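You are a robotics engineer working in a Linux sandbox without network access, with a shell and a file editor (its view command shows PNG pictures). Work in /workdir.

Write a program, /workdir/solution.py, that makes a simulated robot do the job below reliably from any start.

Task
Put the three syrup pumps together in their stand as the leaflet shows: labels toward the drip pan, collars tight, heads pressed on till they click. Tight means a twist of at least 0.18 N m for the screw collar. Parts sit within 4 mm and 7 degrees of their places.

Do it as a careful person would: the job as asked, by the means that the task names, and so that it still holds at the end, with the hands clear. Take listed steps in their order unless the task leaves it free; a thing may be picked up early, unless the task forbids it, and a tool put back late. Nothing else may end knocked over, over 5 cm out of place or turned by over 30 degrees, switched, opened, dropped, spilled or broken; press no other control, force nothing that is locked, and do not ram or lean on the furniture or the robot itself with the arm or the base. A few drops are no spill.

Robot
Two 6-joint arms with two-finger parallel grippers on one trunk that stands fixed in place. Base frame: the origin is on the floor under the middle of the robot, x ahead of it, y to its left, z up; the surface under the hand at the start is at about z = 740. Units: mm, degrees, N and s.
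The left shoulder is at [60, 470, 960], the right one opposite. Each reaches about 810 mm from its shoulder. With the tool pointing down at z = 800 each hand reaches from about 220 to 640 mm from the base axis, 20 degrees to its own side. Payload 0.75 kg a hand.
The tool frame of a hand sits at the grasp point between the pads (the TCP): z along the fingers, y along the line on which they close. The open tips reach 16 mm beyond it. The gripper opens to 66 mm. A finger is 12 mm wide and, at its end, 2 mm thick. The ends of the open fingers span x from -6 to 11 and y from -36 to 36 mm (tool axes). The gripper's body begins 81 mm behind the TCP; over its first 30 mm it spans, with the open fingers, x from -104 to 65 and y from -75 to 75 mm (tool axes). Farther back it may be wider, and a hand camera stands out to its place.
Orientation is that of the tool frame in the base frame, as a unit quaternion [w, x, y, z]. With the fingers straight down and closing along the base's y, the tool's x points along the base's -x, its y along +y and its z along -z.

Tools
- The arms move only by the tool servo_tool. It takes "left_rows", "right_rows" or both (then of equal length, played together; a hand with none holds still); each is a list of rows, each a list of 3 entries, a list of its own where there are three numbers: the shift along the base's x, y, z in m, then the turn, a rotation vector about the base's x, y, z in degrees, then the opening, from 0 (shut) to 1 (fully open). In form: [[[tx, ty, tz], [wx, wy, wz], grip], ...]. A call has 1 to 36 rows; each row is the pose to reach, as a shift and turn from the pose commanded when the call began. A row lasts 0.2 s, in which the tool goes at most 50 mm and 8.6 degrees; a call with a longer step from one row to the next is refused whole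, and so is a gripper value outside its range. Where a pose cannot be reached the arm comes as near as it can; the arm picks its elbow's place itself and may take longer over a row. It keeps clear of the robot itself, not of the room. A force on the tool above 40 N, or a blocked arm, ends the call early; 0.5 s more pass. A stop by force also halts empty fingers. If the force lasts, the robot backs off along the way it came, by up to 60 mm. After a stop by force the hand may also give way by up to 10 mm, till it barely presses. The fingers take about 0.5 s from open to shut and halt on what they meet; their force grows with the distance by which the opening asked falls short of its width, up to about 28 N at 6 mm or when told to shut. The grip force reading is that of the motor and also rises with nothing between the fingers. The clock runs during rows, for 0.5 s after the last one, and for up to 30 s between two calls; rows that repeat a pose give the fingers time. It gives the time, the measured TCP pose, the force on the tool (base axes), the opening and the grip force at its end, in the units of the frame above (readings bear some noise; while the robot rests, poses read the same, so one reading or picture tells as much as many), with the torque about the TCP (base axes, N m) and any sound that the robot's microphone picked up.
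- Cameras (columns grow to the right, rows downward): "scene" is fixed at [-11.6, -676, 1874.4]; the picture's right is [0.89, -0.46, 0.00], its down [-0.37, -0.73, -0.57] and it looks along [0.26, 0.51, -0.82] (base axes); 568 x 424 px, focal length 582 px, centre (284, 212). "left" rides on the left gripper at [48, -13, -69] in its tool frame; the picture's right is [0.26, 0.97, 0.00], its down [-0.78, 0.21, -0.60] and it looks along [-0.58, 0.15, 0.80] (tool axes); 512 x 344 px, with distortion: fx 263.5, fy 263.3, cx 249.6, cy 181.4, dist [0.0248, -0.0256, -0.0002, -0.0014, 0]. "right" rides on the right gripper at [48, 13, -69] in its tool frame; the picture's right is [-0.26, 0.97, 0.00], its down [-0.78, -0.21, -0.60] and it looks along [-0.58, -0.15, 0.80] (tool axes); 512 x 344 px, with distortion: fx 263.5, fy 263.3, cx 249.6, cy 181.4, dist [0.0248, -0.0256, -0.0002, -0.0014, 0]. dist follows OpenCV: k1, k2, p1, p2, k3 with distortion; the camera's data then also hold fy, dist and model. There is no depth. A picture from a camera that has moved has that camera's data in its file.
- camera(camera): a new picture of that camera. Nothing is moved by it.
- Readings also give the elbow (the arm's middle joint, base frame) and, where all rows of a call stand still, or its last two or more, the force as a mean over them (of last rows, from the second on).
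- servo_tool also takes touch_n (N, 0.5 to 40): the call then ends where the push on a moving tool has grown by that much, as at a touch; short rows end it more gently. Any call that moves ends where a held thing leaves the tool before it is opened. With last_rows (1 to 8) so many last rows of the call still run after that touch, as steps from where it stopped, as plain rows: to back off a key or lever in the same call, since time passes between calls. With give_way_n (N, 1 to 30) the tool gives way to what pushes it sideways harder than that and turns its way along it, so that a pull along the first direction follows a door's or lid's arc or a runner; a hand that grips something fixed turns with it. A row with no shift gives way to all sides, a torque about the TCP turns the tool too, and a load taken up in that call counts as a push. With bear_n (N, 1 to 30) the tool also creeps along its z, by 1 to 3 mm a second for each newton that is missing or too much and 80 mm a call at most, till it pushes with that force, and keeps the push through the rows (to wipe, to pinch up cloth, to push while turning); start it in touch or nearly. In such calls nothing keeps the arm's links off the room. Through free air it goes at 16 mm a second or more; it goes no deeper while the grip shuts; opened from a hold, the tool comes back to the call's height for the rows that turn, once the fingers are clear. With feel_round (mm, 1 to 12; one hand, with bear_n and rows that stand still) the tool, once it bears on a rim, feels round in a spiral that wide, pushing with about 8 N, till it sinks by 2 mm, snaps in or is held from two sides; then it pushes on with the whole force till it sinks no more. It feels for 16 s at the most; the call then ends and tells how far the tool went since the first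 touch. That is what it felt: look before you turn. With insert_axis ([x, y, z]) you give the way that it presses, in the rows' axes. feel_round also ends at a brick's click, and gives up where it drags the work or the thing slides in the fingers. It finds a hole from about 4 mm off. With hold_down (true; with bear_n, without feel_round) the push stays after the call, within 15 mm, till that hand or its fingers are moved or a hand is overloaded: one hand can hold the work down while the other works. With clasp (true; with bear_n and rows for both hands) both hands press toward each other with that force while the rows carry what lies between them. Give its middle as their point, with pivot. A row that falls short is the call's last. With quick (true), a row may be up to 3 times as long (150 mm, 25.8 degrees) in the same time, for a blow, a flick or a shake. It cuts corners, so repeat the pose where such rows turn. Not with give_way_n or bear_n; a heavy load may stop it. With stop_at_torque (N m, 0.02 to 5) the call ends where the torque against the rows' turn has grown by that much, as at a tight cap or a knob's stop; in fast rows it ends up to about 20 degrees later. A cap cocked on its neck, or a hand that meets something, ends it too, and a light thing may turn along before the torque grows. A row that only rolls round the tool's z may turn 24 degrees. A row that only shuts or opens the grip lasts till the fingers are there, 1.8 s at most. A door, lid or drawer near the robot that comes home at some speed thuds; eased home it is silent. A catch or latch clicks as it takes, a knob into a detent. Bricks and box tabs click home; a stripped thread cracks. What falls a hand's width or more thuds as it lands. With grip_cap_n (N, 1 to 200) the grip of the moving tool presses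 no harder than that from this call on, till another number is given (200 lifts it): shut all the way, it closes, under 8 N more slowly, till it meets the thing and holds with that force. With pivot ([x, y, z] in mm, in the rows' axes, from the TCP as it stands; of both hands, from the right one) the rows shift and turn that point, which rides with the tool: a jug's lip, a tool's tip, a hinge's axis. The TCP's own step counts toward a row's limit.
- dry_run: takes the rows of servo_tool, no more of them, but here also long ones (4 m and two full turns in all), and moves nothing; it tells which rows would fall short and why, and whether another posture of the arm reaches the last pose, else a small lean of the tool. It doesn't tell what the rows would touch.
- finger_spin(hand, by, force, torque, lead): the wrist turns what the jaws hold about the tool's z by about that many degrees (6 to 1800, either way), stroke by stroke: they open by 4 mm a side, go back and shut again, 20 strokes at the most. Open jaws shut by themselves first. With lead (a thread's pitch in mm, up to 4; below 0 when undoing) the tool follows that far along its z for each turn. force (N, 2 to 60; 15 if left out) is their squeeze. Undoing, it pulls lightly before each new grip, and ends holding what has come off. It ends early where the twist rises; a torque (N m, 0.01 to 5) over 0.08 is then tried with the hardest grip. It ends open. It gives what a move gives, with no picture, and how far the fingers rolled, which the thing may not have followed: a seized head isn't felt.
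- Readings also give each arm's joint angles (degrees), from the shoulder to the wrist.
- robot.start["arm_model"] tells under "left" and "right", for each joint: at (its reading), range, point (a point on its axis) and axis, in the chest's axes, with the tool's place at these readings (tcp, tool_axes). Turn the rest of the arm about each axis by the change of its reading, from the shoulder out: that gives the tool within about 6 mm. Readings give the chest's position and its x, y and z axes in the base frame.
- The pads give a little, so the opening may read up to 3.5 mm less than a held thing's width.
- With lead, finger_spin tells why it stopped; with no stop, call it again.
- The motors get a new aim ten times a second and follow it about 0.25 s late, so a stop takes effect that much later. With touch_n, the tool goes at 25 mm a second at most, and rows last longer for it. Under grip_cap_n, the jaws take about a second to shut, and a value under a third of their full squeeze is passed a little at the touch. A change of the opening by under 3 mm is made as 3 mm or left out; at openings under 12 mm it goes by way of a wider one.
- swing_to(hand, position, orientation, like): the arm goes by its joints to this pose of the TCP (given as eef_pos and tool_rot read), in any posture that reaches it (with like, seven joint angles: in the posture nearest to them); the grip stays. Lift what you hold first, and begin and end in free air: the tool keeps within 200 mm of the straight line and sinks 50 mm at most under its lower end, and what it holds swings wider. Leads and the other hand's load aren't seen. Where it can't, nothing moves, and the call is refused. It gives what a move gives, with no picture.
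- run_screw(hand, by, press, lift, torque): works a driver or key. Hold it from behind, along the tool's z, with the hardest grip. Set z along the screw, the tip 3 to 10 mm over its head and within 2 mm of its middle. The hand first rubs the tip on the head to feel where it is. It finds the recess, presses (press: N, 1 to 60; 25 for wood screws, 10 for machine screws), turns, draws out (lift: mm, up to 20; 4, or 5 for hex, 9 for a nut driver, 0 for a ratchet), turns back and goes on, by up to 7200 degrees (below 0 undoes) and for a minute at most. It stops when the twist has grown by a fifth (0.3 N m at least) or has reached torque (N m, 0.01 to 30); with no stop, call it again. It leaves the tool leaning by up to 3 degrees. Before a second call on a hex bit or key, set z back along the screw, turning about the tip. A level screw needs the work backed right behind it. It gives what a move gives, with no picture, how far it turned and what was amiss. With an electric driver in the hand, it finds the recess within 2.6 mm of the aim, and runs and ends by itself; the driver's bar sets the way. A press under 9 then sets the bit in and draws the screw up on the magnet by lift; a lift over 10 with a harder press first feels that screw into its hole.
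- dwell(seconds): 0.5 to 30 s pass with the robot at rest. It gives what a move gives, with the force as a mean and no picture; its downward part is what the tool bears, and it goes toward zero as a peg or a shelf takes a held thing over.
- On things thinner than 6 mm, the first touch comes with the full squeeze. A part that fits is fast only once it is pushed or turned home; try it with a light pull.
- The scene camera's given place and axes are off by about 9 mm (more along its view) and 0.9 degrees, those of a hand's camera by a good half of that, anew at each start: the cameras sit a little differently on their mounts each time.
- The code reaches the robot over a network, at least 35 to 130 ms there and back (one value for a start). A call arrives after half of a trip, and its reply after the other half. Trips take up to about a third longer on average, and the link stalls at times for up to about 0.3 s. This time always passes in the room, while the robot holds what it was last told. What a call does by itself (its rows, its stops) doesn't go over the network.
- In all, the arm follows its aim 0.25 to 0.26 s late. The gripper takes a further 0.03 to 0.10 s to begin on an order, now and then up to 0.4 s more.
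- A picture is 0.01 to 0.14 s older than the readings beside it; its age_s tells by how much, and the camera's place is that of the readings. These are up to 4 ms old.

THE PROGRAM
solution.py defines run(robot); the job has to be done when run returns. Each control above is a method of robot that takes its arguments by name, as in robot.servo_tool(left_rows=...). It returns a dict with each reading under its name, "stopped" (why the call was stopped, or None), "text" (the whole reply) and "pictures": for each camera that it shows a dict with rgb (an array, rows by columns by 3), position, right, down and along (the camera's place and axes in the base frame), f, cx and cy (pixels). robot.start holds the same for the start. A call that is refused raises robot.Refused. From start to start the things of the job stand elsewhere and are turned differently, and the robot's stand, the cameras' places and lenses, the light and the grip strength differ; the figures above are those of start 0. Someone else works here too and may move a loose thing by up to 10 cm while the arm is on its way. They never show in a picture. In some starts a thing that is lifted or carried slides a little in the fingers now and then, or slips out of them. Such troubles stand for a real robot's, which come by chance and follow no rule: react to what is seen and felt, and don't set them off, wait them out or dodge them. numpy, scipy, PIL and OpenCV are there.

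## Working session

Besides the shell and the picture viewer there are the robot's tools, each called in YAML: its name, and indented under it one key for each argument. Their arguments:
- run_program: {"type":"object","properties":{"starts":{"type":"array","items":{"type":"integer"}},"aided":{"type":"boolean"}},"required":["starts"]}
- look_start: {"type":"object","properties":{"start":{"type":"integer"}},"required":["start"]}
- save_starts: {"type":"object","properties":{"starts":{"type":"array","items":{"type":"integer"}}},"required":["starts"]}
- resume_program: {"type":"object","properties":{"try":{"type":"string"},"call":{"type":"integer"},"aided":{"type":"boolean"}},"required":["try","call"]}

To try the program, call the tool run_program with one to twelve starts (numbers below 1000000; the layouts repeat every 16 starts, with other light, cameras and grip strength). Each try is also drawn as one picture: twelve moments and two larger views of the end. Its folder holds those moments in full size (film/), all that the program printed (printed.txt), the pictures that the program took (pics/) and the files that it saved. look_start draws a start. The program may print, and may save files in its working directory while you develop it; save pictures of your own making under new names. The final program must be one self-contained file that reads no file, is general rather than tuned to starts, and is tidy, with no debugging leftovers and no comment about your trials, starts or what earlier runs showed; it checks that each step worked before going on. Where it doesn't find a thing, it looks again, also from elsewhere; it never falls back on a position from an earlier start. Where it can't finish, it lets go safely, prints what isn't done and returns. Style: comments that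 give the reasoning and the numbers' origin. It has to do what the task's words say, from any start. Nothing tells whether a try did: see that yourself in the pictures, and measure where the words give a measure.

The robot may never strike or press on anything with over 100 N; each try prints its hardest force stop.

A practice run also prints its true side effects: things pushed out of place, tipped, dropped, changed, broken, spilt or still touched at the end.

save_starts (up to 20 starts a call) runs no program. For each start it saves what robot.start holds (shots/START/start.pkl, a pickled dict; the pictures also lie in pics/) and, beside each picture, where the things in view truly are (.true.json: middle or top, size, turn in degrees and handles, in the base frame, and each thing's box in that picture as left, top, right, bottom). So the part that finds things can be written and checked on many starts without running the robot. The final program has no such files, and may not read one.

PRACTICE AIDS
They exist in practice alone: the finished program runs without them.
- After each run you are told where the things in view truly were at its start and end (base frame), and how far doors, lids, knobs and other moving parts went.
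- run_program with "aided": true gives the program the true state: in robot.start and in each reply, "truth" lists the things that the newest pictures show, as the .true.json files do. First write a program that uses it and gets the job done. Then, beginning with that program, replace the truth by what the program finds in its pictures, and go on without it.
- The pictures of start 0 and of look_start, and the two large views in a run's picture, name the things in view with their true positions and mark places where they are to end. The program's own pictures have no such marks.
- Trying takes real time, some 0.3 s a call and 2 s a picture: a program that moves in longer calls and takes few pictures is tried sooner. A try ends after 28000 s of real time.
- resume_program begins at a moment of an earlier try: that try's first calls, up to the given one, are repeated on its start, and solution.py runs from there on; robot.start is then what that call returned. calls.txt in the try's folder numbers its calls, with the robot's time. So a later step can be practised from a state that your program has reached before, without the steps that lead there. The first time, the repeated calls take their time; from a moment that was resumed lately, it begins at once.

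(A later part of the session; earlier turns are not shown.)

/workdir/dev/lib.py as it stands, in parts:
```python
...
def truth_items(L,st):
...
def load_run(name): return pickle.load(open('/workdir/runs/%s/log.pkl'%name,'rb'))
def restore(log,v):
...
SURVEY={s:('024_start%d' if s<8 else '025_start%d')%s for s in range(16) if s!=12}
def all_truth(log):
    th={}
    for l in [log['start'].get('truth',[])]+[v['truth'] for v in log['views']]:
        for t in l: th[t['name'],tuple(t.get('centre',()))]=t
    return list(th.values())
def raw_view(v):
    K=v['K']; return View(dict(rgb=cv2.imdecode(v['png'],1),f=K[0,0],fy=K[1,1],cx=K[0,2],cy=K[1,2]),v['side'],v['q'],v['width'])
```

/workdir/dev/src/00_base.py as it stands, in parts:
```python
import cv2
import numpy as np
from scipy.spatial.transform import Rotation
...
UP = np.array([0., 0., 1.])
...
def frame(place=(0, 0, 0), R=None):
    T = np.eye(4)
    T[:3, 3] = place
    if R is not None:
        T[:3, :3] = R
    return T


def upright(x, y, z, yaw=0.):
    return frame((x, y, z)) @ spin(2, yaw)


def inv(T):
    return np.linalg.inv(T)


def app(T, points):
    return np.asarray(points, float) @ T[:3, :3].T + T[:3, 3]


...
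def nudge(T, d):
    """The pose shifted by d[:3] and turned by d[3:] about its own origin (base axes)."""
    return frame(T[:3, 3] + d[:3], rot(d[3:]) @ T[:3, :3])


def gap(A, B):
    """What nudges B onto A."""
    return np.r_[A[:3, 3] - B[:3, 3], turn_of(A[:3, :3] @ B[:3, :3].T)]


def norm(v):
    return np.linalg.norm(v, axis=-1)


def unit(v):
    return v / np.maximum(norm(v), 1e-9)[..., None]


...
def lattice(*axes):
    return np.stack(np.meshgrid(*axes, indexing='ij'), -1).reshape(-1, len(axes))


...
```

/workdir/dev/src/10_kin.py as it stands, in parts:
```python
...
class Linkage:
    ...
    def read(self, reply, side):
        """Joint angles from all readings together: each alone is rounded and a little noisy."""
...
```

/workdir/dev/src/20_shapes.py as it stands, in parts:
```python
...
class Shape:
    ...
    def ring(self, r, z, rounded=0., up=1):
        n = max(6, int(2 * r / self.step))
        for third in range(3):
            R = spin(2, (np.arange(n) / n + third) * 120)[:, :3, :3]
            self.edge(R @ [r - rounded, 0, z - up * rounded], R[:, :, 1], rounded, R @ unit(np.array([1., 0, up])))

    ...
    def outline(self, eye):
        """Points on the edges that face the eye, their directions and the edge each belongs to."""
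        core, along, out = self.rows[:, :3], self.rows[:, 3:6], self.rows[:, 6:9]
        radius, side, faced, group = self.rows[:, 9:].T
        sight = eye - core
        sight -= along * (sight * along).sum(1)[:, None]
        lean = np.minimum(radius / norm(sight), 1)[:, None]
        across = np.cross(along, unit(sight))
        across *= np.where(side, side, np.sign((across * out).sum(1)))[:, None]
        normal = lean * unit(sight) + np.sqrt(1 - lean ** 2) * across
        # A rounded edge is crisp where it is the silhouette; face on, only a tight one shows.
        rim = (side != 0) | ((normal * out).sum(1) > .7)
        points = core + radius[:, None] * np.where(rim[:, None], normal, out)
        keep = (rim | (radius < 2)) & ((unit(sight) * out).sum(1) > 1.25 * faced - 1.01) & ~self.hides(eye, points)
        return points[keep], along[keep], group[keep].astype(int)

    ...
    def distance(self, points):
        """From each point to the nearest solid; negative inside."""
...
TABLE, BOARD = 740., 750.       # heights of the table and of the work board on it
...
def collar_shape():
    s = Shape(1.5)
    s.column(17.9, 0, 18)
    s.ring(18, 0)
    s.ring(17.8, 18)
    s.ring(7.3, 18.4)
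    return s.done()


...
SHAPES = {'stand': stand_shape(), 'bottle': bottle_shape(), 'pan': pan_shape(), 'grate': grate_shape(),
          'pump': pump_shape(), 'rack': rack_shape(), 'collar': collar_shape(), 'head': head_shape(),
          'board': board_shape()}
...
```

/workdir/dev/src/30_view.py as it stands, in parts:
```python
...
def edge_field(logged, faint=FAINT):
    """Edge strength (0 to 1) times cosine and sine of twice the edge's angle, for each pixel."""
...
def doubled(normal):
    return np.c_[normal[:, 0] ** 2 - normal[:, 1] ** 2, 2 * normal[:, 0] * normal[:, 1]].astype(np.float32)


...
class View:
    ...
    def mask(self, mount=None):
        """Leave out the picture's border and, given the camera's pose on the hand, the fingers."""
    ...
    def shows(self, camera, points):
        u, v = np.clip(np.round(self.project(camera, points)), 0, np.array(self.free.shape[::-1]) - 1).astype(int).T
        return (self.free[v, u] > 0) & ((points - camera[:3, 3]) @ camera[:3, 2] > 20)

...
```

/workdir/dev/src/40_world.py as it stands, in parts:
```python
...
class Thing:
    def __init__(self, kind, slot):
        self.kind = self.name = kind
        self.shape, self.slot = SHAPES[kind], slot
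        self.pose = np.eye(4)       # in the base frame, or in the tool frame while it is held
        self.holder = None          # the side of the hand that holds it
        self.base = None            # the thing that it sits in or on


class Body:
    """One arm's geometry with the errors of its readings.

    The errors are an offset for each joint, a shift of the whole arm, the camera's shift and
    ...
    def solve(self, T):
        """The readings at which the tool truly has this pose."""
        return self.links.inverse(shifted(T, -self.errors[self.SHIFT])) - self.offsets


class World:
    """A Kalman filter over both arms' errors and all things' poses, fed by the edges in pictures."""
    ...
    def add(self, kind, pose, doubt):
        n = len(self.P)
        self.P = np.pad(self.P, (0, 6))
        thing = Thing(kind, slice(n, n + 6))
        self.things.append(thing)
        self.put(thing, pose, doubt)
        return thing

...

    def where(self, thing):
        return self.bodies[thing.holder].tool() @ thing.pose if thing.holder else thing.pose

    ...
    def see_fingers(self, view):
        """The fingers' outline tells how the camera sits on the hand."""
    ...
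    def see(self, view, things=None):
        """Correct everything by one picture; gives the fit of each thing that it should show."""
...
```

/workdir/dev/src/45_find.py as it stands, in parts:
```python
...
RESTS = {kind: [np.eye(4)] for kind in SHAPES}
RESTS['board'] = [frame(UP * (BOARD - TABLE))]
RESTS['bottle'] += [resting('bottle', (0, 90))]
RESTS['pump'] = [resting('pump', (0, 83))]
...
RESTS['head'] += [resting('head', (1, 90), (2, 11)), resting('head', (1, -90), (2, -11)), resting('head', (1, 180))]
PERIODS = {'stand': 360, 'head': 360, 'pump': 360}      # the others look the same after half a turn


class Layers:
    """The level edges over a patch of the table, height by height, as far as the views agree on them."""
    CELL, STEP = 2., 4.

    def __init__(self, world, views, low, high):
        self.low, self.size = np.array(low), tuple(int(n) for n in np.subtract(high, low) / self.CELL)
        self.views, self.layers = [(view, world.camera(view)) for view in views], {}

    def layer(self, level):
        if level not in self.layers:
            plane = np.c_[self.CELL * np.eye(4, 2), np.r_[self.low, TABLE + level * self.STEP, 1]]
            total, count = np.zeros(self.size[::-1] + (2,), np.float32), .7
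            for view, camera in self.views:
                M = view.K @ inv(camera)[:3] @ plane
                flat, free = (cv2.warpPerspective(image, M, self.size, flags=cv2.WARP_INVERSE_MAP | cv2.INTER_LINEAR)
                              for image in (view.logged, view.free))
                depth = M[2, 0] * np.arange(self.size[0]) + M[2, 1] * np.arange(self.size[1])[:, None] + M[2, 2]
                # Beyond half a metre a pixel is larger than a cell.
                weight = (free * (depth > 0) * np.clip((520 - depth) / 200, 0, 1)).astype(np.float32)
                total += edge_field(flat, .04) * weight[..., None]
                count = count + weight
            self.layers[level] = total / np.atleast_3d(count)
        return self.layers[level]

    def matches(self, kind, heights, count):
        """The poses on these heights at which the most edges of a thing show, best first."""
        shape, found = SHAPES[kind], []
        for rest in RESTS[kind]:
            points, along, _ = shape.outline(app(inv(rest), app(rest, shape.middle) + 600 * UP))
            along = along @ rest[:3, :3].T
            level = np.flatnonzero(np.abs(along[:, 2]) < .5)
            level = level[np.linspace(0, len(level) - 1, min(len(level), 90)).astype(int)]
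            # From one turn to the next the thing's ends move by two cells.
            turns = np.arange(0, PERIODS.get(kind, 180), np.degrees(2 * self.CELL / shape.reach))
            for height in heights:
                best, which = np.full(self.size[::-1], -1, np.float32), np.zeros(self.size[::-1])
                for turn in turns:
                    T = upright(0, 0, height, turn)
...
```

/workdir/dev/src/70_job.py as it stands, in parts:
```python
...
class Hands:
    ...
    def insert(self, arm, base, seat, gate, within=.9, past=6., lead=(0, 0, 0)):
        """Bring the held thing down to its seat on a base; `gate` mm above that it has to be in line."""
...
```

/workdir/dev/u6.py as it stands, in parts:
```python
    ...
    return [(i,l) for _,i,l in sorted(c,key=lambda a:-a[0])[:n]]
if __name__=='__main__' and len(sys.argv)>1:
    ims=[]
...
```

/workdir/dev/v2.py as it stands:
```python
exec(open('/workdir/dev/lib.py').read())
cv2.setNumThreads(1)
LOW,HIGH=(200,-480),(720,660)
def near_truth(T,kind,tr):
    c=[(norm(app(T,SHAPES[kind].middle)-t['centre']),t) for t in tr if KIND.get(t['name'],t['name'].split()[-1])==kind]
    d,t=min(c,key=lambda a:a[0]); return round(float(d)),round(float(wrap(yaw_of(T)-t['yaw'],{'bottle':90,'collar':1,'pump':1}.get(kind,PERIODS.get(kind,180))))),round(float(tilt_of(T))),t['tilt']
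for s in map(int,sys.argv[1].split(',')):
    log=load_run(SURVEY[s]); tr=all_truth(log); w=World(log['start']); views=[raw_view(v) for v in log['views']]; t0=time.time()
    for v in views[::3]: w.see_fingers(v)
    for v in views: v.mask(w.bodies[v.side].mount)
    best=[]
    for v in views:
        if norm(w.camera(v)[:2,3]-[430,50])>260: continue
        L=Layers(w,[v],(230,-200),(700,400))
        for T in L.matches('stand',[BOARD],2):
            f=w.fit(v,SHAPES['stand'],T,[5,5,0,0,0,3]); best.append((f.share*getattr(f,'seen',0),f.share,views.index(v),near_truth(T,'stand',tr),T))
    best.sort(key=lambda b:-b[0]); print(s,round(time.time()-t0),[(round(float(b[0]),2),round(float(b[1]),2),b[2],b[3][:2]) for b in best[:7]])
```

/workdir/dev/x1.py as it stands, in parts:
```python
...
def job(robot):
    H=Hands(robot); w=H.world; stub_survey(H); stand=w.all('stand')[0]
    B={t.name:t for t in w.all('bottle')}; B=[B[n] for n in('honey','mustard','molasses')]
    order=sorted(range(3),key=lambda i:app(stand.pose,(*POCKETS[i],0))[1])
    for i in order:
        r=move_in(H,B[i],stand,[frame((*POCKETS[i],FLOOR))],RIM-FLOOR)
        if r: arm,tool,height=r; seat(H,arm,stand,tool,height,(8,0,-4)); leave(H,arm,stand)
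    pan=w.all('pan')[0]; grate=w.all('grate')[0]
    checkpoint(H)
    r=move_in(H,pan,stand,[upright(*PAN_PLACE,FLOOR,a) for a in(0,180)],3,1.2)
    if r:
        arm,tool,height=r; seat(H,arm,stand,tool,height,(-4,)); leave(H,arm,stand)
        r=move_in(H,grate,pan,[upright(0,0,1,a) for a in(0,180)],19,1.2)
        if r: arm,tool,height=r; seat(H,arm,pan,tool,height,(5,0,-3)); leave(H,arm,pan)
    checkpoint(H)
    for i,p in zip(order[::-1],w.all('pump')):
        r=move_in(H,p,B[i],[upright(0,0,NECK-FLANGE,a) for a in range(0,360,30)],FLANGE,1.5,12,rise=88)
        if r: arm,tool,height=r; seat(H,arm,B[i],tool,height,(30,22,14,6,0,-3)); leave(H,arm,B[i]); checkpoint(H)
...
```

```bash
cd /workdir/dev; python - <<'EOF'
p='/workdir/dev/src/20_shapes.py'; s=open(p).read()
s=s.replace("lean = np.minimum(radius / norm(sight), 1)[:, None]","lean = (radius / np.maximum(norm(sight), radius + .1))[:, None]")
s=s.replace('''    s.ring(7.3, 18.4)
''','''    s.ring(7.3, 18.4)
    s.ring(14.3, -.4)
''')
open(p,'w').write(s)
p='/workdir/dev/src/45_find.py'; s=open(p).read()
s=s[:s.index('PERIODS =')]+'''PERIODS = {'stand': 360, 'head': 360, 'pump': 360}      # the others look the same after half a turn

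# Colours against the board's, as logarithms: brightness, green over red, blue over red.
DARK, PALE = (-1.15, .05, .28), (.05, .09, .37)
COLOURS = {'head': DARK, 'grate': DARK, 'collar': PALE, 'pan': PALE, 'pump': PALE, 'rack': PALE,
           'stand': (-1., .19, .6), 'honey': (-.7, -.44, -1.3), 'mustard': (-.36, -.04, -1.), 'molasses': (-1.4, -.26, -.38)}
COLOUR_SPREAD = (.6, .2, .35)


class Search:
    """Looks for things in some views of a patch of the table.

    Each view is laid flat on planes at many heights. On the plane at an edge's true height
    all views agree on it, and there a thing's level edges can be matched at every place and turn.
    """
    CELL, STEP = 2., 4.

    def __init__(self, world, views, low, high):
        self.world, self.views = world, [(view, world.camera(view)) for view in views]
        self.low, self.size = np.array(low), tuple(int(n) for n in np.subtract(high, low) / self.CELL)
        self.layers = {}

    def layer(self, level):
        if level not in self.layers:
            plane = np.c_[self.CELL * np.eye(4, 2), np.r_[self.low, TABLE + level * self.STEP, 1]]
            total, count = np.zeros(self.size[::-1] + (2,), np.float32), .7
            for view, camera in self.views:
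                M = view.K @ inv(camera)[:3] @ plane
                flat, free = (cv2.warpPerspective(image, M, self.size, flags=cv2.WARP_INVERSE_MAP | cv2.INTER_LINEAR)
                              for image in (view.logged, view.free))
                depth = M[2, 0] * np.arange(self.size[0]) + M[2, 1] * np.arange(self.size[1])[:, None] + M[2, 2]
                # Beyond half a metre a pixel is larger than a cell.
                weight = (free * (depth > 0) * np.clip((520 - depth) / 200, 0, 1)).astype(np.float32)
                total += edge_field(flat, .04) * weight[..., None]
                count = count + weight
            self.layers[level] = total / np.atleast_3d(count)
        return self.layers[level]

    def match(self, points, along):
        """How well edge points with these directions fit, for each place in the patch."""
        (w, h), score = self.size, np.zeros(self.size[::-1], np.float32)
        cells = np.round((points - TABLE * UP) / [self.CELL, self.CELL, self.STEP]).astype(int)
        for (i, j, level), way in zip(cells, -doubled(along) / len(points)):
            if abs(i) < w and abs(j) < h:
                part = self.layer(level)[max(j, 0):h + min(j, 0), max(i, 0):w + min(i, 0)]
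                score[max(-j, 0):h - max(j, 0), max(-i, 0):w - max(i, 0)] += cv2.transform(part, way[None])
        return score

    def guesses(self, kind, rest, heights):
        """The poses, resting so on one of these heights, at which the most edges show; best first."""
        shape, found = SHAPES[kind], []
        points, along, _ = shape.outline(app(inv(rest), app(rest, shape.middle) + 600 * UP))
        along = along @ rest[:3, :3].T
        level = np.flatnonzero(np.abs(along[:, 2]) < .5)
        level = level[np.linspace(0, len(level) - 1, min(len(level), 70)).astype(int)]
        # From one turn to the next the thing's ends move by two cells.
        turns = np.arange(0, PERIODS.get(kind, 180), np.degrees(2 * self.CELL / shape.reach))
        for height in heights:
            best, which = np.full(self.size[::-1], -1, np.float32), np.zeros(self.size[::-1])
            for turn in turns:
                T = upright(0, 0, height, turn)
                score = self.match(app(T @ rest, points[level]), unit(along[level, :2]) @ T[:2, :2].T)
                which[score > best] = turn
                best = np.maximum(best, score)
            for j, i in np.argwhere((best == cv2.dilate(best, np.ones((7, 7)))) & (best > .35 * best.max())):
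                found.append((best[j, i], upright(*self.low + self.CELL * np.array([i, j]), height, which[j, i]) @ rest))
        return [pose for _, pose in sorted(found, key=lambda guess: -guess[0])[:400]]

    def nearest(self, shape, pose):
        """Up to six views that show the thing, nearest first."""
        points = app(pose, shape.skin)
        views = [pair for pair in self.views if pair[0].shows(pair[1], points).mean() > .3]
        return sorted(views, key=lambda pair: norm(pair[1][:3, 3] - points.mean(0)))[:6]

    def possible(self, name, shape, pose):
        """Whether a thing would have its colour at this pose, and stand clear of the known things."""
        points = app(pose, shape.skin)
        if name not in COLOURS:
            return True
        if any(t.shape.distance(app(inv(t.pose), points)).min() < -3 or
               shape.distance(app(inv(pose) @ t.pose, t.shape.skin)).min() < -3
               for t in self.world.in_place() if t.kind != 'board' and norm(t.middle - points.mean(0)) < 250):
            return False
        inside = .3 * points.mean(0) + .7 * points
        colours = [np.median(view.colours(camera, inside[view.shows(camera, inside)]), 0) / self.world.wood[view.side]
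                   for view, camera in self.nearest(shape, pose) if view.shows(camera, inside).any()]
        if not colours:
            return False
        red, green, blue = np.median(colours, 0) + .01
        tone = np.log([(red + green + blue) / 3, green / red, blue / red])
        return norm((tone - COLOURS[name]) / COLOUR_SPREAD) < 1.25

    def confirm(self, shape, pose):
        """Fit a guess to the nearest views together; gives the share of edges that show, and the pose."""
        world, views = self.world, self.nearest(shape, pose)
        doubt = np.repeat([3, min(np.degrees(6 / shape.reach), 10)], 3)
        for narrowing in (1, 1, .4, .1):
            fits = [world.fit(view, shape, pose, doubt * narrowing) for view, _ in views]
            fits = [fit for fit in fits if fit.count]
            weight, pull = np.diag(doubt ** -2), np.zeros(6)
            for fit in fits:
                trust = np.linalg.inv(np.eye(6) + fit.weight @ fit.H @ world.P @ fit.H.T) * fit.share ** 2
                weight, pull = weight + trust @ fit.weight, pull + trust @ fit.pull
            pose = nudge(pose, np.linalg.solve(weight, pull))
        # A third of a view of nothing is counted in, so that a glimpse alone never convinces.
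        return sum(fit.share * fit.seen for fit in fits) / (sum(fit.seen for fit in fits) + .3), pose

    def find(self, name, kind, heights=(TABLE, BOARD)):
        """The likeliest poses of a thing with the share of its edges that show, best first."""
        shape, found = SHAPES[kind], []
        for rest in RESTS[kind]:
            guesses = (pose for pose in self.guesses(kind, rest, heights) if self.possible(name, shape, pose))
            found += [self.confirm(shape, pose) for pose in itertools.islice(guesses, 10)]
        return sorted(found, key=lambda match: -match[0])
'''
s=s.replace("RESTS['board'] = [frame(UP * (BOARD - TABLE))]\n","")
open(p,'w').write(s)
p='/workdir/dev/src/00_base.py'; s=open(p).read()
s=s.replace("import cv2\n","import itertools\n\nimport cv2\n"); open(p,'w').write(s)
p='/workdir/dev/src/40_world.py'; s=open(p).read()
s=s.replace('''        self.base = None            # the thing that it sits in or on
''','''        self.base = None            # the thing that it sits in or on

    @property
    def middle(self):
        return app(self.pose, self.shape.middle)
''').replace('''    def where(self, thing):''','''    def in_place(self):
        return [thing for thing in self.things if not thing.holder]

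    def where(self, thing):''')
open(p,'w').write(s)
EOF
cat > v3.py <<'EOF'
exec(open('/workdir/dev/v2.py').read().split('for s in map')[0])
for s in map(int,sys.argv[1].split(',')):
    log=load_run(SURVEY[s]); tr=all_truth(log); w=World(log['start']); views=[raw_view(v) for v in log['views']]; t0=time.time()
    for v in views[::3]: w.see_fingers(v)
    for v in views: v.mask(w.bodies[v.side].mount)
    stand=None
    for v in views:
        for T in Search(w,[v],(230,-200),(700,400)).guesses('stand',np.eye(4),[BOARD])[:2]:
            f=w.fit(v,SHAPES['stand'],T,[5,5,0,0,0,3])
            if f.share>.87 and f.seen>.5: stand=w.add('stand',T,[20,20,.2,.05,.05,8]); break
        if stand: break
    w.FOUND=.8; views.insert(0,views.pop(views.index(v)))
    F=[w.see(v).get(stand) for v in views]; w.FOUND=.45
    print('==',s,round(time.time()-t0),near_truth(stand.pose,'stand',tr))
    for group in (('board',),('rack','pan','grate','honey','mustard','molasses'),('collar','head')):
        L=Search(w,views,LOW,HIGH); new=[]
        for name in group:
            kind=name if name in SHAPES else 'bottle'
            n={'collar':3,'head':3}.get(kind,1); o=[]; k=0
            for sc,T in L.find(name,kind,*[[BOARD]][:kind=='board']):
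                if not L.possible(name,SHAPES[kind],T): continue
                nt=near_truth(T,kind,tr); k+=1
                o.append((round(float(sc),2),nt[:2] if nt[2]<4 else nt))
                if k<=n: new.append(w.add(kind,T,[2,2,1,1,1,2]))
                if k>n: break
            print('|',name,*o,end='')
        if kind=='board':
            pts=app(new[0].pose,lattice(np.linspace(-130,130,8),np.linspace(-380,380,20),[0]))
            w.wood={side:np.median(np.vstack([v.colours(w.camera(v),pts)[v.shows(w.camera(v),pts)] for v in views if v.side==side]),0) for side in w.bodies}
        for v in views: w.see(v,new)
    print(round(time.time()-t0),flush=True)
EOF
python v3.py 0,1,2 > o1 2>&1 & python v3.py 14,3,13 >o2 2>&1; wait; cat o1 o2
```

```text
== 0 3 (7, 1, 0, 0)
| board (0.7, (6, -89)) (0.67, (128, -89))| rack (0.75, (7, 1)) (0.74, (7, 1))| pan (0.86, (9, 1)) (0.85, (9, 1))| grate (0.79, (10, 1)) (0.78, (10, 1))| honey (0.73, (8, 0))| mustard (0.8, (7, 1))| molasses (0.79, (10, 1)) (0.38, (199, 31, 88, 0))Traceback (most recent call last):
  File "/workdir/dev/v3.py", line 20, in <module>
    for sc,T in L.find(name,kind,*[[BOARD]][:kind=='board']):
                ~~~~~~^^^^^^^^^^^^^^^^^^^^^^^^^^^^^^^^^^^^^^
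  File "/workdir/dev/src/45_find.py", line 132, in find
    found += [self.confirm(shape, pose) for pose in itertools.islice(guesses, 10)]
              ~~~~~~~~~~~~^^^^^^^^^^^^^
  File "/workdir/dev/src/45_find.py", line 119, in confirm
    weight, pull = np.diag(doubt ** -2), np.zeros(6)
                           ~~~~~~^^~~~
ValueError: Integers to negative integer powers are not allowed.
== 14 3 (3, 0, 0, 0)
| board (0.72, (3, 90)) (0.68, (13, 90))| rack (0.75, (3, 0)) (0.73, (3, 0))| pan (0.83, (5, 0)) (0.76, (10, -2, 4, 0))| grate (0.88, (4, 0)) (0.88, (4, 0))| honey (0.77, (3, 0))| mustard (0.86, (3, -1))| molasses (0.78, (3, 2)) (0.41, (90, -39, 89, 0))Traceback (most recent call last):
  File "/workdir/dev/v3.py", line 20, in <module>
    for sc,T in L.find(name,kind,*[[BOARD]][:kind=='board']):
                ~~~~~~^^^^^^^^^^^^^^^^^^^^^^^^^^^^^^^^^^^^^^
  File "/workdir/dev/src/45_find.py", line 132, in find
    found += [self.confirm(shape, pose) for pose in itertools.islice(guesses, 10)]
              ~~~~~~~~~~~~^^^^^^^^^^^^^
  File "/workdir/dev/src/45_find.py", line 119, in confirm
    weight, pull = np.diag(doubt ** -2), np.zeros(6)
                           ~~~~~~^^~~~
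ValueError: Integers to negative integer powers are not allowed.
```

```bash
cd /workdir/dev; sed -i 's/doubt = np.repeat(\[3, min/doubt = np.repeat([3., min/' src/45_find.py
python - <<'EOF'
p='/workdir/dev/v3.py'; s=open(p).read()
s=s.replace("                nt=near_truth(T,kind,tr); k+=1","                if kind!='board' and any(t.kind==kind and norm(t.middle-app(T,t.shape.middle))<15 for t in new): continue\n                nt=near_truth(T,kind,tr); k+=1")
open(p,'w').write(s)
EOF
(python v3.py 0,1,2,4,5,6,7 > o1 2>&1 & python v3.py 14,3,13,8,9,10,11,15 >o2 2>&1; wait); cat o1 o2
```

```text
Still running in the background as job /tmp/bash_jobs.1000/d55a21a6d167 (pid 3961).
```

```bash
cd /workdir/dev; cat o1 o2; cat /tmp/bash_jobs.1000/d55a21a6d167/rc 2>/dev/null
```

```text
== 0 3 (7, 1, 0, 0)
| board (0.7, (6, -89)) (0.67, (128, -89))| rack (0.75, (7, 1)) (0.38, (552, 3))| pan (0.86, (9, 1)) (0.73, (533, 1, 9, 0))| grate (0.79, (10, 1))| honey (0.73, (8, 0))| mustard (0.8, (7, 1))| molasses (0.79, (10, 1)) (0.38, (199, 31, 88, 0))| collar (0.83, (6, 0)) (0.74, (6, 0, 5, 0)) (0.63, (185, 0, 24, 0)) (0.62, (7, 0))| head (0.94, (4, 0)) (0.93, (6, 0)) (0.88, (4, 0, 21, 20)) (0.53, (43, -166, 95, 20))116
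== 1 3 (3, 1, 0, 0)
| board (0.72, (2, -90)) (0.71, (3, -90))| rack (0.77, (1, 0)) (0.45, (352, 0, 9, 0))| pan (0.86, (3, 0)) (0.64, (568, 11, 12, 0))| grate (0.84, (2, 0)) (0.55, (55, 0))| honey (0.71, (2, 0))| mustard (0.83, (2, 0))| molasses (0.77, (3, 1)) (0.38, (305, 8, 4, 0))| collar (0.85, (1, 0)) (0.79, (2, 0)) (0.63, (8, 0, 14, 0)) (0.55, (458, 0, 56, 0))| head (0.93, (1, 0)) (0.91, (1, 0)) (0.56, (195, 172, 82, 0)) (0.55, (83, 148, 28, 0))118
== 2 3 (9, 0, 0, 0)
| board (0.64, (10, 90)) (0.57, (161, -90))| rack (0.73, (9, -1)) (0.48, (544, 0, 4, 0))| pan (0.88, (17, -1)) (0.87, (326, -74))| grate (0.8, (14, -1))| honey (0.36, (50, -34))| mustard (0.85, (11, 0)) (0.44, (45, -33, 101, 0))| molasses (0.42, (344, 6, 90, 0)) (0.22, (177, 2, 109, 0))| collar (0.76, (6, 0, 5, 0)) (0.74, (9, 0)) (0.72, (14, 0)) (0.6, (274, 0, 57, 0))| head (0.91, (8, -1)) (0.89, (6, 0)) (0.88, (11, 0)) (0.77, (33, -35, 175, 0))116
== 4 3 (3, 0, 0, 0)
| board (0.68, (3, 90)) (0.64, (20, 90))| rack (0.39, (339, 17, 5, 0))| pan (0.83, (4, 0)) (0.79, (277, 17))| grate (0.85, (3, 0)) (0.57, (29, 0, 4, 0))| honey (0.74, (3, 1))| mustard (0.82, (2, -1))| molasses (0.74, (4, -1)) (0.31, (608, -6, 93, 0))| collar (0.73, (1, 0)) (0.73, (1, 0)) (0.72, (2, 0)) (0.56, (99, 0, 83, 0))| head (0.93, (1, 0)) (0.91, (4, 0)) (0.86, (1, 0)) (0.44, (551, 60, 94, 0))130
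== 5 3 (11, 1, 0, 0)
| board (0.7, (7, -89)) (0.67, (10, -89))| rack (0.76, (10, 1)) (0.44, (527, -4))| pan (0.84, (6, 1)) (0.79, (266, 51))| grate (0.85, (7, 1)) (0.54, (390, -17))| honey (0.79, (4, 1))| mustard (0.81, (6, 1))| molasses (0.81, (4, 1)) (0.4, (113, -17, 78, 0))| collar (0.79, (10, 0)) (0.77, (8, 0)) (0.72, (10, 0)) (0.56, (246, 0, 88, 0))| head (0.94, (8, 1)) (0.9, (9, 1)) (0.89, (9, 1)) (0.72, (25, 23, 90, 0))133
== 6 3 (2, 0, 0, 0)
| board (0.71, (3, -90)) (0.7, (5, -90))| rack (0.77, (4, 0)) (0.48, (306, 1, 11, 0))| pan (0.85, (5, 1)) (0.51, (47, -1))| grate (0.82, (4, 0)) (0.59, (30, 1))| honey (0.81, (5, 1))| mustard (0.77, (3, 0))| molasses (0.82, (6, 1)) (0.42, (89, 18, 88, 0))| collar (0.82, (3, 0)) (0.8, (7, 0, 4, 0)) (0.75, (3, 0)) (0.51, (343, 0, 60, 0))| head (0.94, (2, 0)) (0.92, (3, 1)) (0.87, (2, 1)) (0.72, (34, -165, 89, 0))142
== 7 4 (1, 0, 0, 0)
| board (0.7, (26, 90)) (0.7, (1, 90))| rack (0.79, (2, 0)) (0.4, (551, -1))| pan (0.84, (11, 0)) (0.77, (272, 44))| grate (0.88, (2, 1)) (0.44, (74, 1, 12, 0))| honey (0.8, (3, -1))| mustard (0.85, (1, 1)) (0.46, (42, 20, 5, 0))| molasses (0.8, (2, 0)) (0.41, (242, -25, 92, 0))| collar (0.82, (2, 0)) (0.81, (2, 0)) (0.74, (2, 0)) (0.62, (363, 0, 57, 0))| head (0.94, (1, 0)) (0.88, (2, 1)) (0.59, (482, 168, 154, 0)) (0.57, (361, 177, 87, 0))151
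== 14 3 (3, 0, 0, 0)
| board (0.72, (3, 90)) (0.68, (13, 90))| rack (0.75, (3, 0)) (0.33, (558, -2, 5, 0))| pan (0.83, (5, 0)) (0.69, (174, 80, 4, 0))| grate (0.88, (4, 0))| honey (0.77, (3, 0))| mustard (0.86, (3, -1))| molasses (0.78, (3, 2)) (0.41, (90, -39, 89, 0))| collar (0.85, (3, 0)) (0.83, (3, 0)) (0.75, (2, 0, 5, 0)) (0.48, (124, 0, 19, 0))| head (0.93, (3, 0)) (0.92, (2, 0)) (0.84, (2, -80, 89, 90)) (0.7, (40, 75, 89, 90))126
== 3 5 (3, 0, 0, 0)
| board (0.69, (2, 90)) (0.67, (18, 89))| rack (0.73, (3, 0)) (0.42, (342, 0, 7, 0))| pan (0.83, (12, -1)) (0.8, (221, 84))| grate (0.81, (4, 0)) (0.4, (351, 66, 4, 0))| honey (0.8, (4, 0))| mustard (0.81, (4, 0))| molasses (0.74, (5, 0)) (0.35, (287, 20, 7, 0))| collar (0.77, (4, 0)) (0.73, (3, 0, 4, 0)) (0.64, (11, 0, 21, 0)) (0.45, (296, 0, 73, 0))| head (0.87, (3, 0)) (0.87, (3, 0)) (0.69, (4, 11, 22, 26)) (0.69, (24, 65, 99, 26))122
== 13 3 (2, 0, 0, 0)
| board (0.7, (2, 90)) (0.67, (12, -90))| rack (0.78, (3, -1)) (0.34, (447, -85))| pan (0.85, (3, 0)) (0.54, (41, -1))| grate (0.83, (3, 0))| honey (0.83, (2, -1)) (0.48, (120, -29, 98, 0))| mustard (0.84, (1, -1))| molasses (0.83, (1, 0)) (0.33, (320, 1, 9, 0))| collar (0.85, (6, 0)) (0.82, (3, 0)) (0.81, (3, 0)) (0.59, (276, 0, 99, 0))| head (0.94, (2, 0)) (0.92, (3, 0)) (0.92, (3, 0)) (0.72, (17, -92, 176, 0))133
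== 8 4 (2, 0, 0, 0)
| board (0.72, (2, 89)) (0.69, (226, 89))| rack (0.76, (9, 0)) (0.31, (47, 0, 7, 0))| pan (0.83, (10, 0)) (0.7, (525, 0, 11, 0))| grate (0.86, (10, 0))| honey (0.8, (8, -1))| mustard (0.82, (11, -2))| molasses (0.79, (10, 0)) (0.4, (84, 7, 89, 0))| collar (0.82, (8, 0)) (0.78, (8, 0)) (0.72, (9, 0, 8, 0)) (0.52, (361, 0, 62, 0))| head (0.92, (8, 0)) (0.91, (8, 0)) (0.74, (7, 0)) (0.58, (547, 12, 168, 0))128
== 9 3 (4, 0, 0, 0)
| board (0.63, (3, 90)) (0.6, (16, 90))| rack (0.75, (3, 0)) (0.45, (543, -1, 4, 0))| pan (0.84, (3, 0)) (0.75, (286, -76, 4, 0))| grate (0.85, (4, 0)) (0.48, (421, -15))| honey (0.73, (3, 0))| mustard (0.77, (3, 0))| molasses (0.78, (2, 0)) (0.37, (297, 14, 85, 0))| collar (0.85, (4, 0)) (0.81, (5, 0)) (0.77, (4, 0, 4, 0)) (0.65, (193, 0, 158, 0))| head (0.93, (4, 0)) (0.93, (3, 0)) (0.85, (4, -1)) (0.56, (371, 171, 173, 0))133
== 10 3 (5, 0, 0, 0)
| board (0.62, (4, -89)) (0.6, (35, -89))| rack (0.73, (6, 1)) (0.36, (348, 1, 19, 0))| pan (0.83, (6, 0)) (0.78, (323, -82))| grate (0.87, (4, 1))| honey (0.7, (5, 0))| mustard (0.86, (2, 1))| molasses (0.79, (3, 1)) (0.37, (195, 8, 92, 0))| collar (0.84, (6, 0)) (0.79, (5, 0, 4, 0)) (0.74, (6, 0)) (0.56, (224, 0, 90, 0))| head (0.93, (6, 1)) (0.91, (5, 1)) (0.85, (7, 1)) (0.62, (24, 96, 168, 0))148
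== 11 4 (3, 0, 0, 0)
| board (0.7, (4, -90)) (0.7, (4, -90))| rack (0.54, (291, 15, 16, 0)) (0.42, (275, 1, 8, 0))| pan (0.84, (5, 0)) (0.73, (294, 16))| grate (0.82, (3, 0)) (0.56, (31, 1))| honey (0.8, (3, 0))| mustard (0.83, (3, 0))| molasses (0.78, (2, 0)) (0.33, (389, -16))| collar (0.78, (4, 0)) (0.75, (4, 0)) (0.74, (4, 0)) (0.45, (226, 0, 177, 0))| head (0.93, (4, 0)) (0.92, (3, 0)) (0.9, (5, 0)) (0.6, (482, -168, 176, 0))137
```

```bash
cd /workdir/dev; kill -- -$(cat /tmp/bash_jobs.1000/d55a21a6d167/pid) 2>/dev/null; cat > v5.py <<'EOF'
exec(open('/workdir/dev/v2.py').read().split('for s in map')[0])
def boot(s):
    log=load_run(SURVEY[s]); tr=all_truth(log); w=World(log['start']); views=[raw_view(v) for v in log['views']]
    for v in views[::3]: w.see_fingers(v)
    for v in views: v.mask(w.bodies[v.side].mount)
    for k,T in truth_items([],dict(truth=tr)):
        if k=='stand': stand=w.add('stand',T,[20,20,.2,.05,.05,8])
        if k=='board': Tb=T
    w.FOUND=.8
    for v in views: w.see(v)
    w.FOUND=.45; b=w.add('board',Tb,[8,8,.2,.05,.05,1])
    for v in views: w.see(v,[b])
    pts=app(b.pose,lattice(np.linspace(-130,130,8),np.linspace(-380,380,20),[0]))
    w.wood={side:np.median(np.vstack([v.colours(w.camera(v),pts)[v.shows(w.camera(v),pts)] for v in views if v.side==side]),0) for side in w.bodies}
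    return w,views,tr
if __name__=='__main__':
  for s,names in ((2,('honey','molasses')),(4,('drainer',)),(1,('head',)),(7,('head',)),(0,('collar',))):
    w,views,tr=boot(s); L=Search(w,views,LOW,HIGH); print('==',s,[np.sqrt(np.diag(w.P))[b.slot][:9].round(1) for b in w.bodies.values()])
    for t in tr:
        if not any(n in t['name'] for n in names): continue
        (k,T),=truth_items([],dict(truth=[t])); sh=SHAPES[k]; name=t['name'].split()[0] if k=='bottle' else k
        near=L.nearest(sh,T); sc,T2=L.confirm(sh,T)
        print(t['name'],t['centre'],'possible',L.possible(name,sh,T),'score',round(sc,2),gap(T2,T).round(0),[(views.index(v),round(norm(c[:3,3]-T[:3,3])),round(float(f.share),2),round(f.seen,1)) for v,c in near for f in [w.fit(v,sh,T2,np.ones(6)*.5)]])
        G=L.guesses(k,np.eye(4),(740,750)); print('    rank',[i for i,g in enumerate(G) if norm(g[:3,3]-T2[:3,3])<12][:3],len(G),sum(L.possible(name,sh,g) for g in G))
EOF
timeout 550 python v5.py
```

```text
== 2 [array([0.3, 0.1, 0.2, 0. , 0.1, 0.1, 4.1, 3.3, 1.1]), array([0.3, 0.2, 0.2, 0.1, 0.2, 0.1, 4.2, 3.2, 1.6])]
honey bottle [369.0, 394.0, 795.0] possible False score 0.74 [10. -2.  0. -1. -0. -1.] [(8, 245, 0.92, 0.6), (7, 296, 0.84, 1.0), (4, 454, 0.75, 1.0), (10, 550, 0.73, 0.6)]
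    rank [1, 3] 51 1
molasses bottle [344.0, 507.0, 795.0] possible True score 0.82 [10.  1. -2. -1. -0. -0.] [(8, 295, 0.97, 1.0), (7, 343, 0.92, 1.0), (4, 551, 0.82, 0.8)]
    rank [2] 51 3
== 4 [array([0.3, 0.2, 0.2, 0. , 0.2, 0.1, 4.1, 3.3, 1.3]), array([0.3, 0.2, 0.2, 0.1, 0.2, 0.1, 4.2, 3.3, 1.7])]
pump drainer [611.0, -196.0, 792.0] possible True score 0.65 [ 1.  3.  1. -0. -1.  0.] [(19, 361, 0.74, 0.4), (16, 361, 0.71, 0.9), (15, 391, 0.79, 0.5), (11, 408, 0.76, 0.4), (2, 487, 0.61, 0.5), (1, 503, 0.69, 1.0)]
    rank [89, 101] 400 101
== 1 [array([0.3, 0.2, 0.2, 0. , 0.2, 0.1, 4.2, 3.2, 1.4]), array([0.3, 0.2, 0.2, 0.1, 0.2, 0.1, 4.2, 3.2, 1.4])]
pump head [507.0, -87.0, 761.0] possible True score 0.79 [ 2.  2. -1.  0. -1.  0.] [(15, 301, 0.94, 0.8), (11, 310, 0.89, 0.8), (10, 366, 0.95, 0.8), (17, 372, 0.3, 0.5), (16, 373, 0.77, 0.7), (1, 418, 0.99, 0.8)]
    rank [1] 400 43
pump head [414.0, -77.0, 761.0] possible True score 0.9 [ 1.  2. -0. -0. -0.  1.] [(13, 284, 1.0, 0.3), (10, 287, 1.0, 0.8), (14, 315, 1.0, 1.0), (2, 356, 0.99, 0.8), (3, 360, 0.97, 0.8), (17, 386, 0.96, 0.5)]
    rank [0, 4] 400 43
pump head [505.0, -383.0, 752.0] possible False score 0.66 [ 1. -1. -8.  6.  6. -2.] [(19, 314, 0.99, 0.9), (14, 504, 0.74, 0.5), (1, 676, 0.41, 0.6), (5, 831, 0.39, 0.7)]
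    rank [3] 400 43
== 7 [array([0.3, 0.2, 0.2, 0. , 0.2, 0.1, 4.2, 3.2, 1.3]), array([0.3, 0.2, 0.2, 0.1, 0.2, 0.1, 4.2, 3.2, 1.3])]
pump head [338.0, -173.0, 761.0] possible True score 0.92 [ 0. -1. -2. -1. -0.  0.] [(16, 311, 0.99, 0.3), (18, 323, 0.99, 0.5), (17, 331, 0.97, 0.8), (14, 338, 0.99, 0.8), (0, 379, 1.0, 0.6), (3, 423, 1.0, 0.8)]
    rank [0, 5, 69] 400 46
pump head [328.0, -226.0, 761.0] possible True score 0.9 [ 0. -2. -2.  2. -0.  1.] [(17, 324, 0.98, 0.8), (14, 373, 1.0, 0.8), (3, 480, 1.0, 0.7), (5, 711, 1.0, 0.8)]
    rank [1] 400 46
pump head [508.0, -381.0, 761.0] possible False score 0.65 [ 4. -1. -3. -1.  1. -0.] [(19, 289, 0.98, 0.8), (14, 479, 0.91, 0.6), (1, 648, 0.49, 0.8), (5, 801, 0.54, 0.7)]
    rank [2, 9] 400 46
== 0 [array([0.3, 0.2, 0.2, 0. , 0.2, 0.1, 4.1, 3.2, 1.3]), array([0.3, 0.2, 0.2, 0.1, 0.2, 0.1, 4.2, 3.2, 1.4])]
screw collar [449.0, -142.0, 759.0] possible True score 0.75 [ 1. -1. -8. -1. -1. -1.] [(15, 274, 0.88, 0.7), (16, 331, 0.62, 0.5), (14, 335, 0.95, 0.7), (17, 334, 0.79, 0.5), (3, 363, 0.72, 0.6), (1, 442, 0.8, 0.7)]
    rank [0, 5] 68 28
screw collar [509.0, -312.0, 759.0] possible True score 0.62 [ 3.  4. -2.  2.  2. -6.] [(16, 257, 0.97, 0.8), (19, 285, 0.95, 0.8), (15, 380, 0.68, 0.7), (14, 440, 0.64, 0.7), (1, 585, 0.38, 0.7), (5, 735, 0.35, 0.7)]
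    rank [2, 8] 68 28
screw collar [393.0, -231.0, 759.0] possible True score 0.78 [ 2.  4. -1. -1. -3. 28.] [(16, 279, 0.93, 0.4), (17, 293, 0.92, 0.7), (18, 297, 0.83, 0.7), (1, 527, 0.72, 0.7), (5, 679, 0.84, 0.7)]
    rank [1, 4] 68 28
```

```bash
cd /workdir/dev; cat > v6.py <<'EOF'
exec(open('/workdir/dev/lib.py').read())
import collections
SH=collections.defaultdict(list)
for r in sys.argv[1:]:
    try: log=load_run(r)
    except Exception as e: print(r,e); continue
    for v in log['views'][0:]:
        w,view=restore(log,v); f=w.see(view)
        for t,x in f.items():
            sc=x.scale.mean(); SH[t.kind,'held' if t.holder else 'near' if sc>1.3 else 'mid' if sc>.6 else 'far','part' if x.seen<.35 else 'most'].append(x.share)
for k in sorted(SH):
    if len(SH[k])>3: print(k,len(SH[k]),np.percentile(SH[k],[3,15,50,85]))
EOF
ls ../runs/0{16,17,18,19,20,21,22,23}*/log.pkl; timeout 500 python v6.py 016_start7 018_start7 019_start7 020_start7 021_start7 023_start7
```

```text
../runs/016_start7/log.pkl
../runs/017_start7/log.pkl
../runs/018_start7/log.pkl
../runs/019_start7/log.pkl
../runs/020_start7/log.pkl
../runs/021_start7/log.pkl
../runs/022_start7/log.pkl
../runs/023_start7/log.pkl
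('board', 'mid', 'most') 6 [0.86 0.9  0.94 0.94]
('board', 'mid', 'part') 91 [0.69 0.84 0.94 0.96]
('board', 'near', 'part') 10 [0.81 0.86 0.91 0.96]
('bottle', 'far', 'most') 5 [0.64 0.66 0.74 0.77]
('bottle', 'held', 'most') 9 [0.65 0.73 0.92 0.97]
('bottle', 'mid', 'most') 29 [0.65 0.76 0.88 0.95]
('bottle', 'mid', 'part') 12 [0.73 0.8  0.92 0.98]
('bottle', 'near', 'most') 51 [0.78 0.83 0.9  0.95]
('bottle', 'near', 'part') 35 [0.42 0.59 0.84 0.97]
('collar', 'held', 'most') 8 [0.64 0.75 0.78 0.83]
('collar', 'mid', 'most') 44 [0.73 0.77 0.85 0.88]
('collar', 'mid', 'part') 11 [0.25 0.57 0.85 0.97]
('collar', 'near', 'most') 41 [0.53 0.62 0.79 0.88]
('collar', 'near', 'part') 12 [0.51 0.59 0.75 0.88]
('grate', 'far', 'most') 5 [0.66 0.66 0.7  0.79]
('grate', 'mid', 'most') 27 [0.73 0.89 0.94 0.96]
('grate', 'mid', 'part') 9 [0.85 0.9  0.98 0.99]
('grate', 'near', 'most') 12 [0.64 0.85 0.94 0.96]
('grate', 'near', 'part') 12 [0.43 0.5  0.68 0.99]
('head', 'far', 'most') 11 [0.95 0.98 0.99 1.  ]
('head', 'held', 'most') 5 [0.97 0.98 0.98 0.99]
('head', 'mid', 'most') 44 [0.91 0.95 1.   1.  ]
('head', 'near', 'most') 32 [0.93 0.95 0.98 0.99]
('head', 'near', 'part') 9 [0.91 0.94 0.99 1.  ]
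('pan', 'held', 'part') 15 [0.75 0.8  0.9  0.94]
('pan', 'mid', 'most') 19 [0.64 0.72 0.81 0.93]
('pan', 'mid', 'part') 14 [0.37 0.68 0.85 0.99]
('pan', 'near', 'most') 11 [0.75 0.83 0.93 0.98]
('pan', 'near', 'part') 16 [0.34 0.37 0.9  0.98]
('pump', 'mid', 'most') 42 [0.58 0.62 0.7  0.75]
('pump', 'mid', 'part') 14 [0.6  0.66 0.82 0.93]
('pump', 'near', 'most') 25 [0.37 0.52 0.63 0.75]
('pump', 'near', 'part') 17 [0.22 0.31 0.66 0.88]
('rack', 'mid', 'most') 20 [0.68 0.74 0.8  0.86]
('rack', 'mid', 'part') 19 [0.25 0.7  0.8  0.9 ]
('rack', 'near', 'most') 13 [0.53 0.56 0.64 0.85]
('rack', 'near', 'part') 11 [0.41 0.5  0.62 0.86]
('stand', 'mid', 'most') 29 [0.84 0.91 0.95 0.97]
('stand', 'mid', 'part') 17 [0.84 0.93 0.98 0.99]
('stand', 'near', 'most') 19 [0.83 0.89 0.94 0.97]
('stand', 'near', 'part') 36 [0.75 0.79 0.85 0.94]
```

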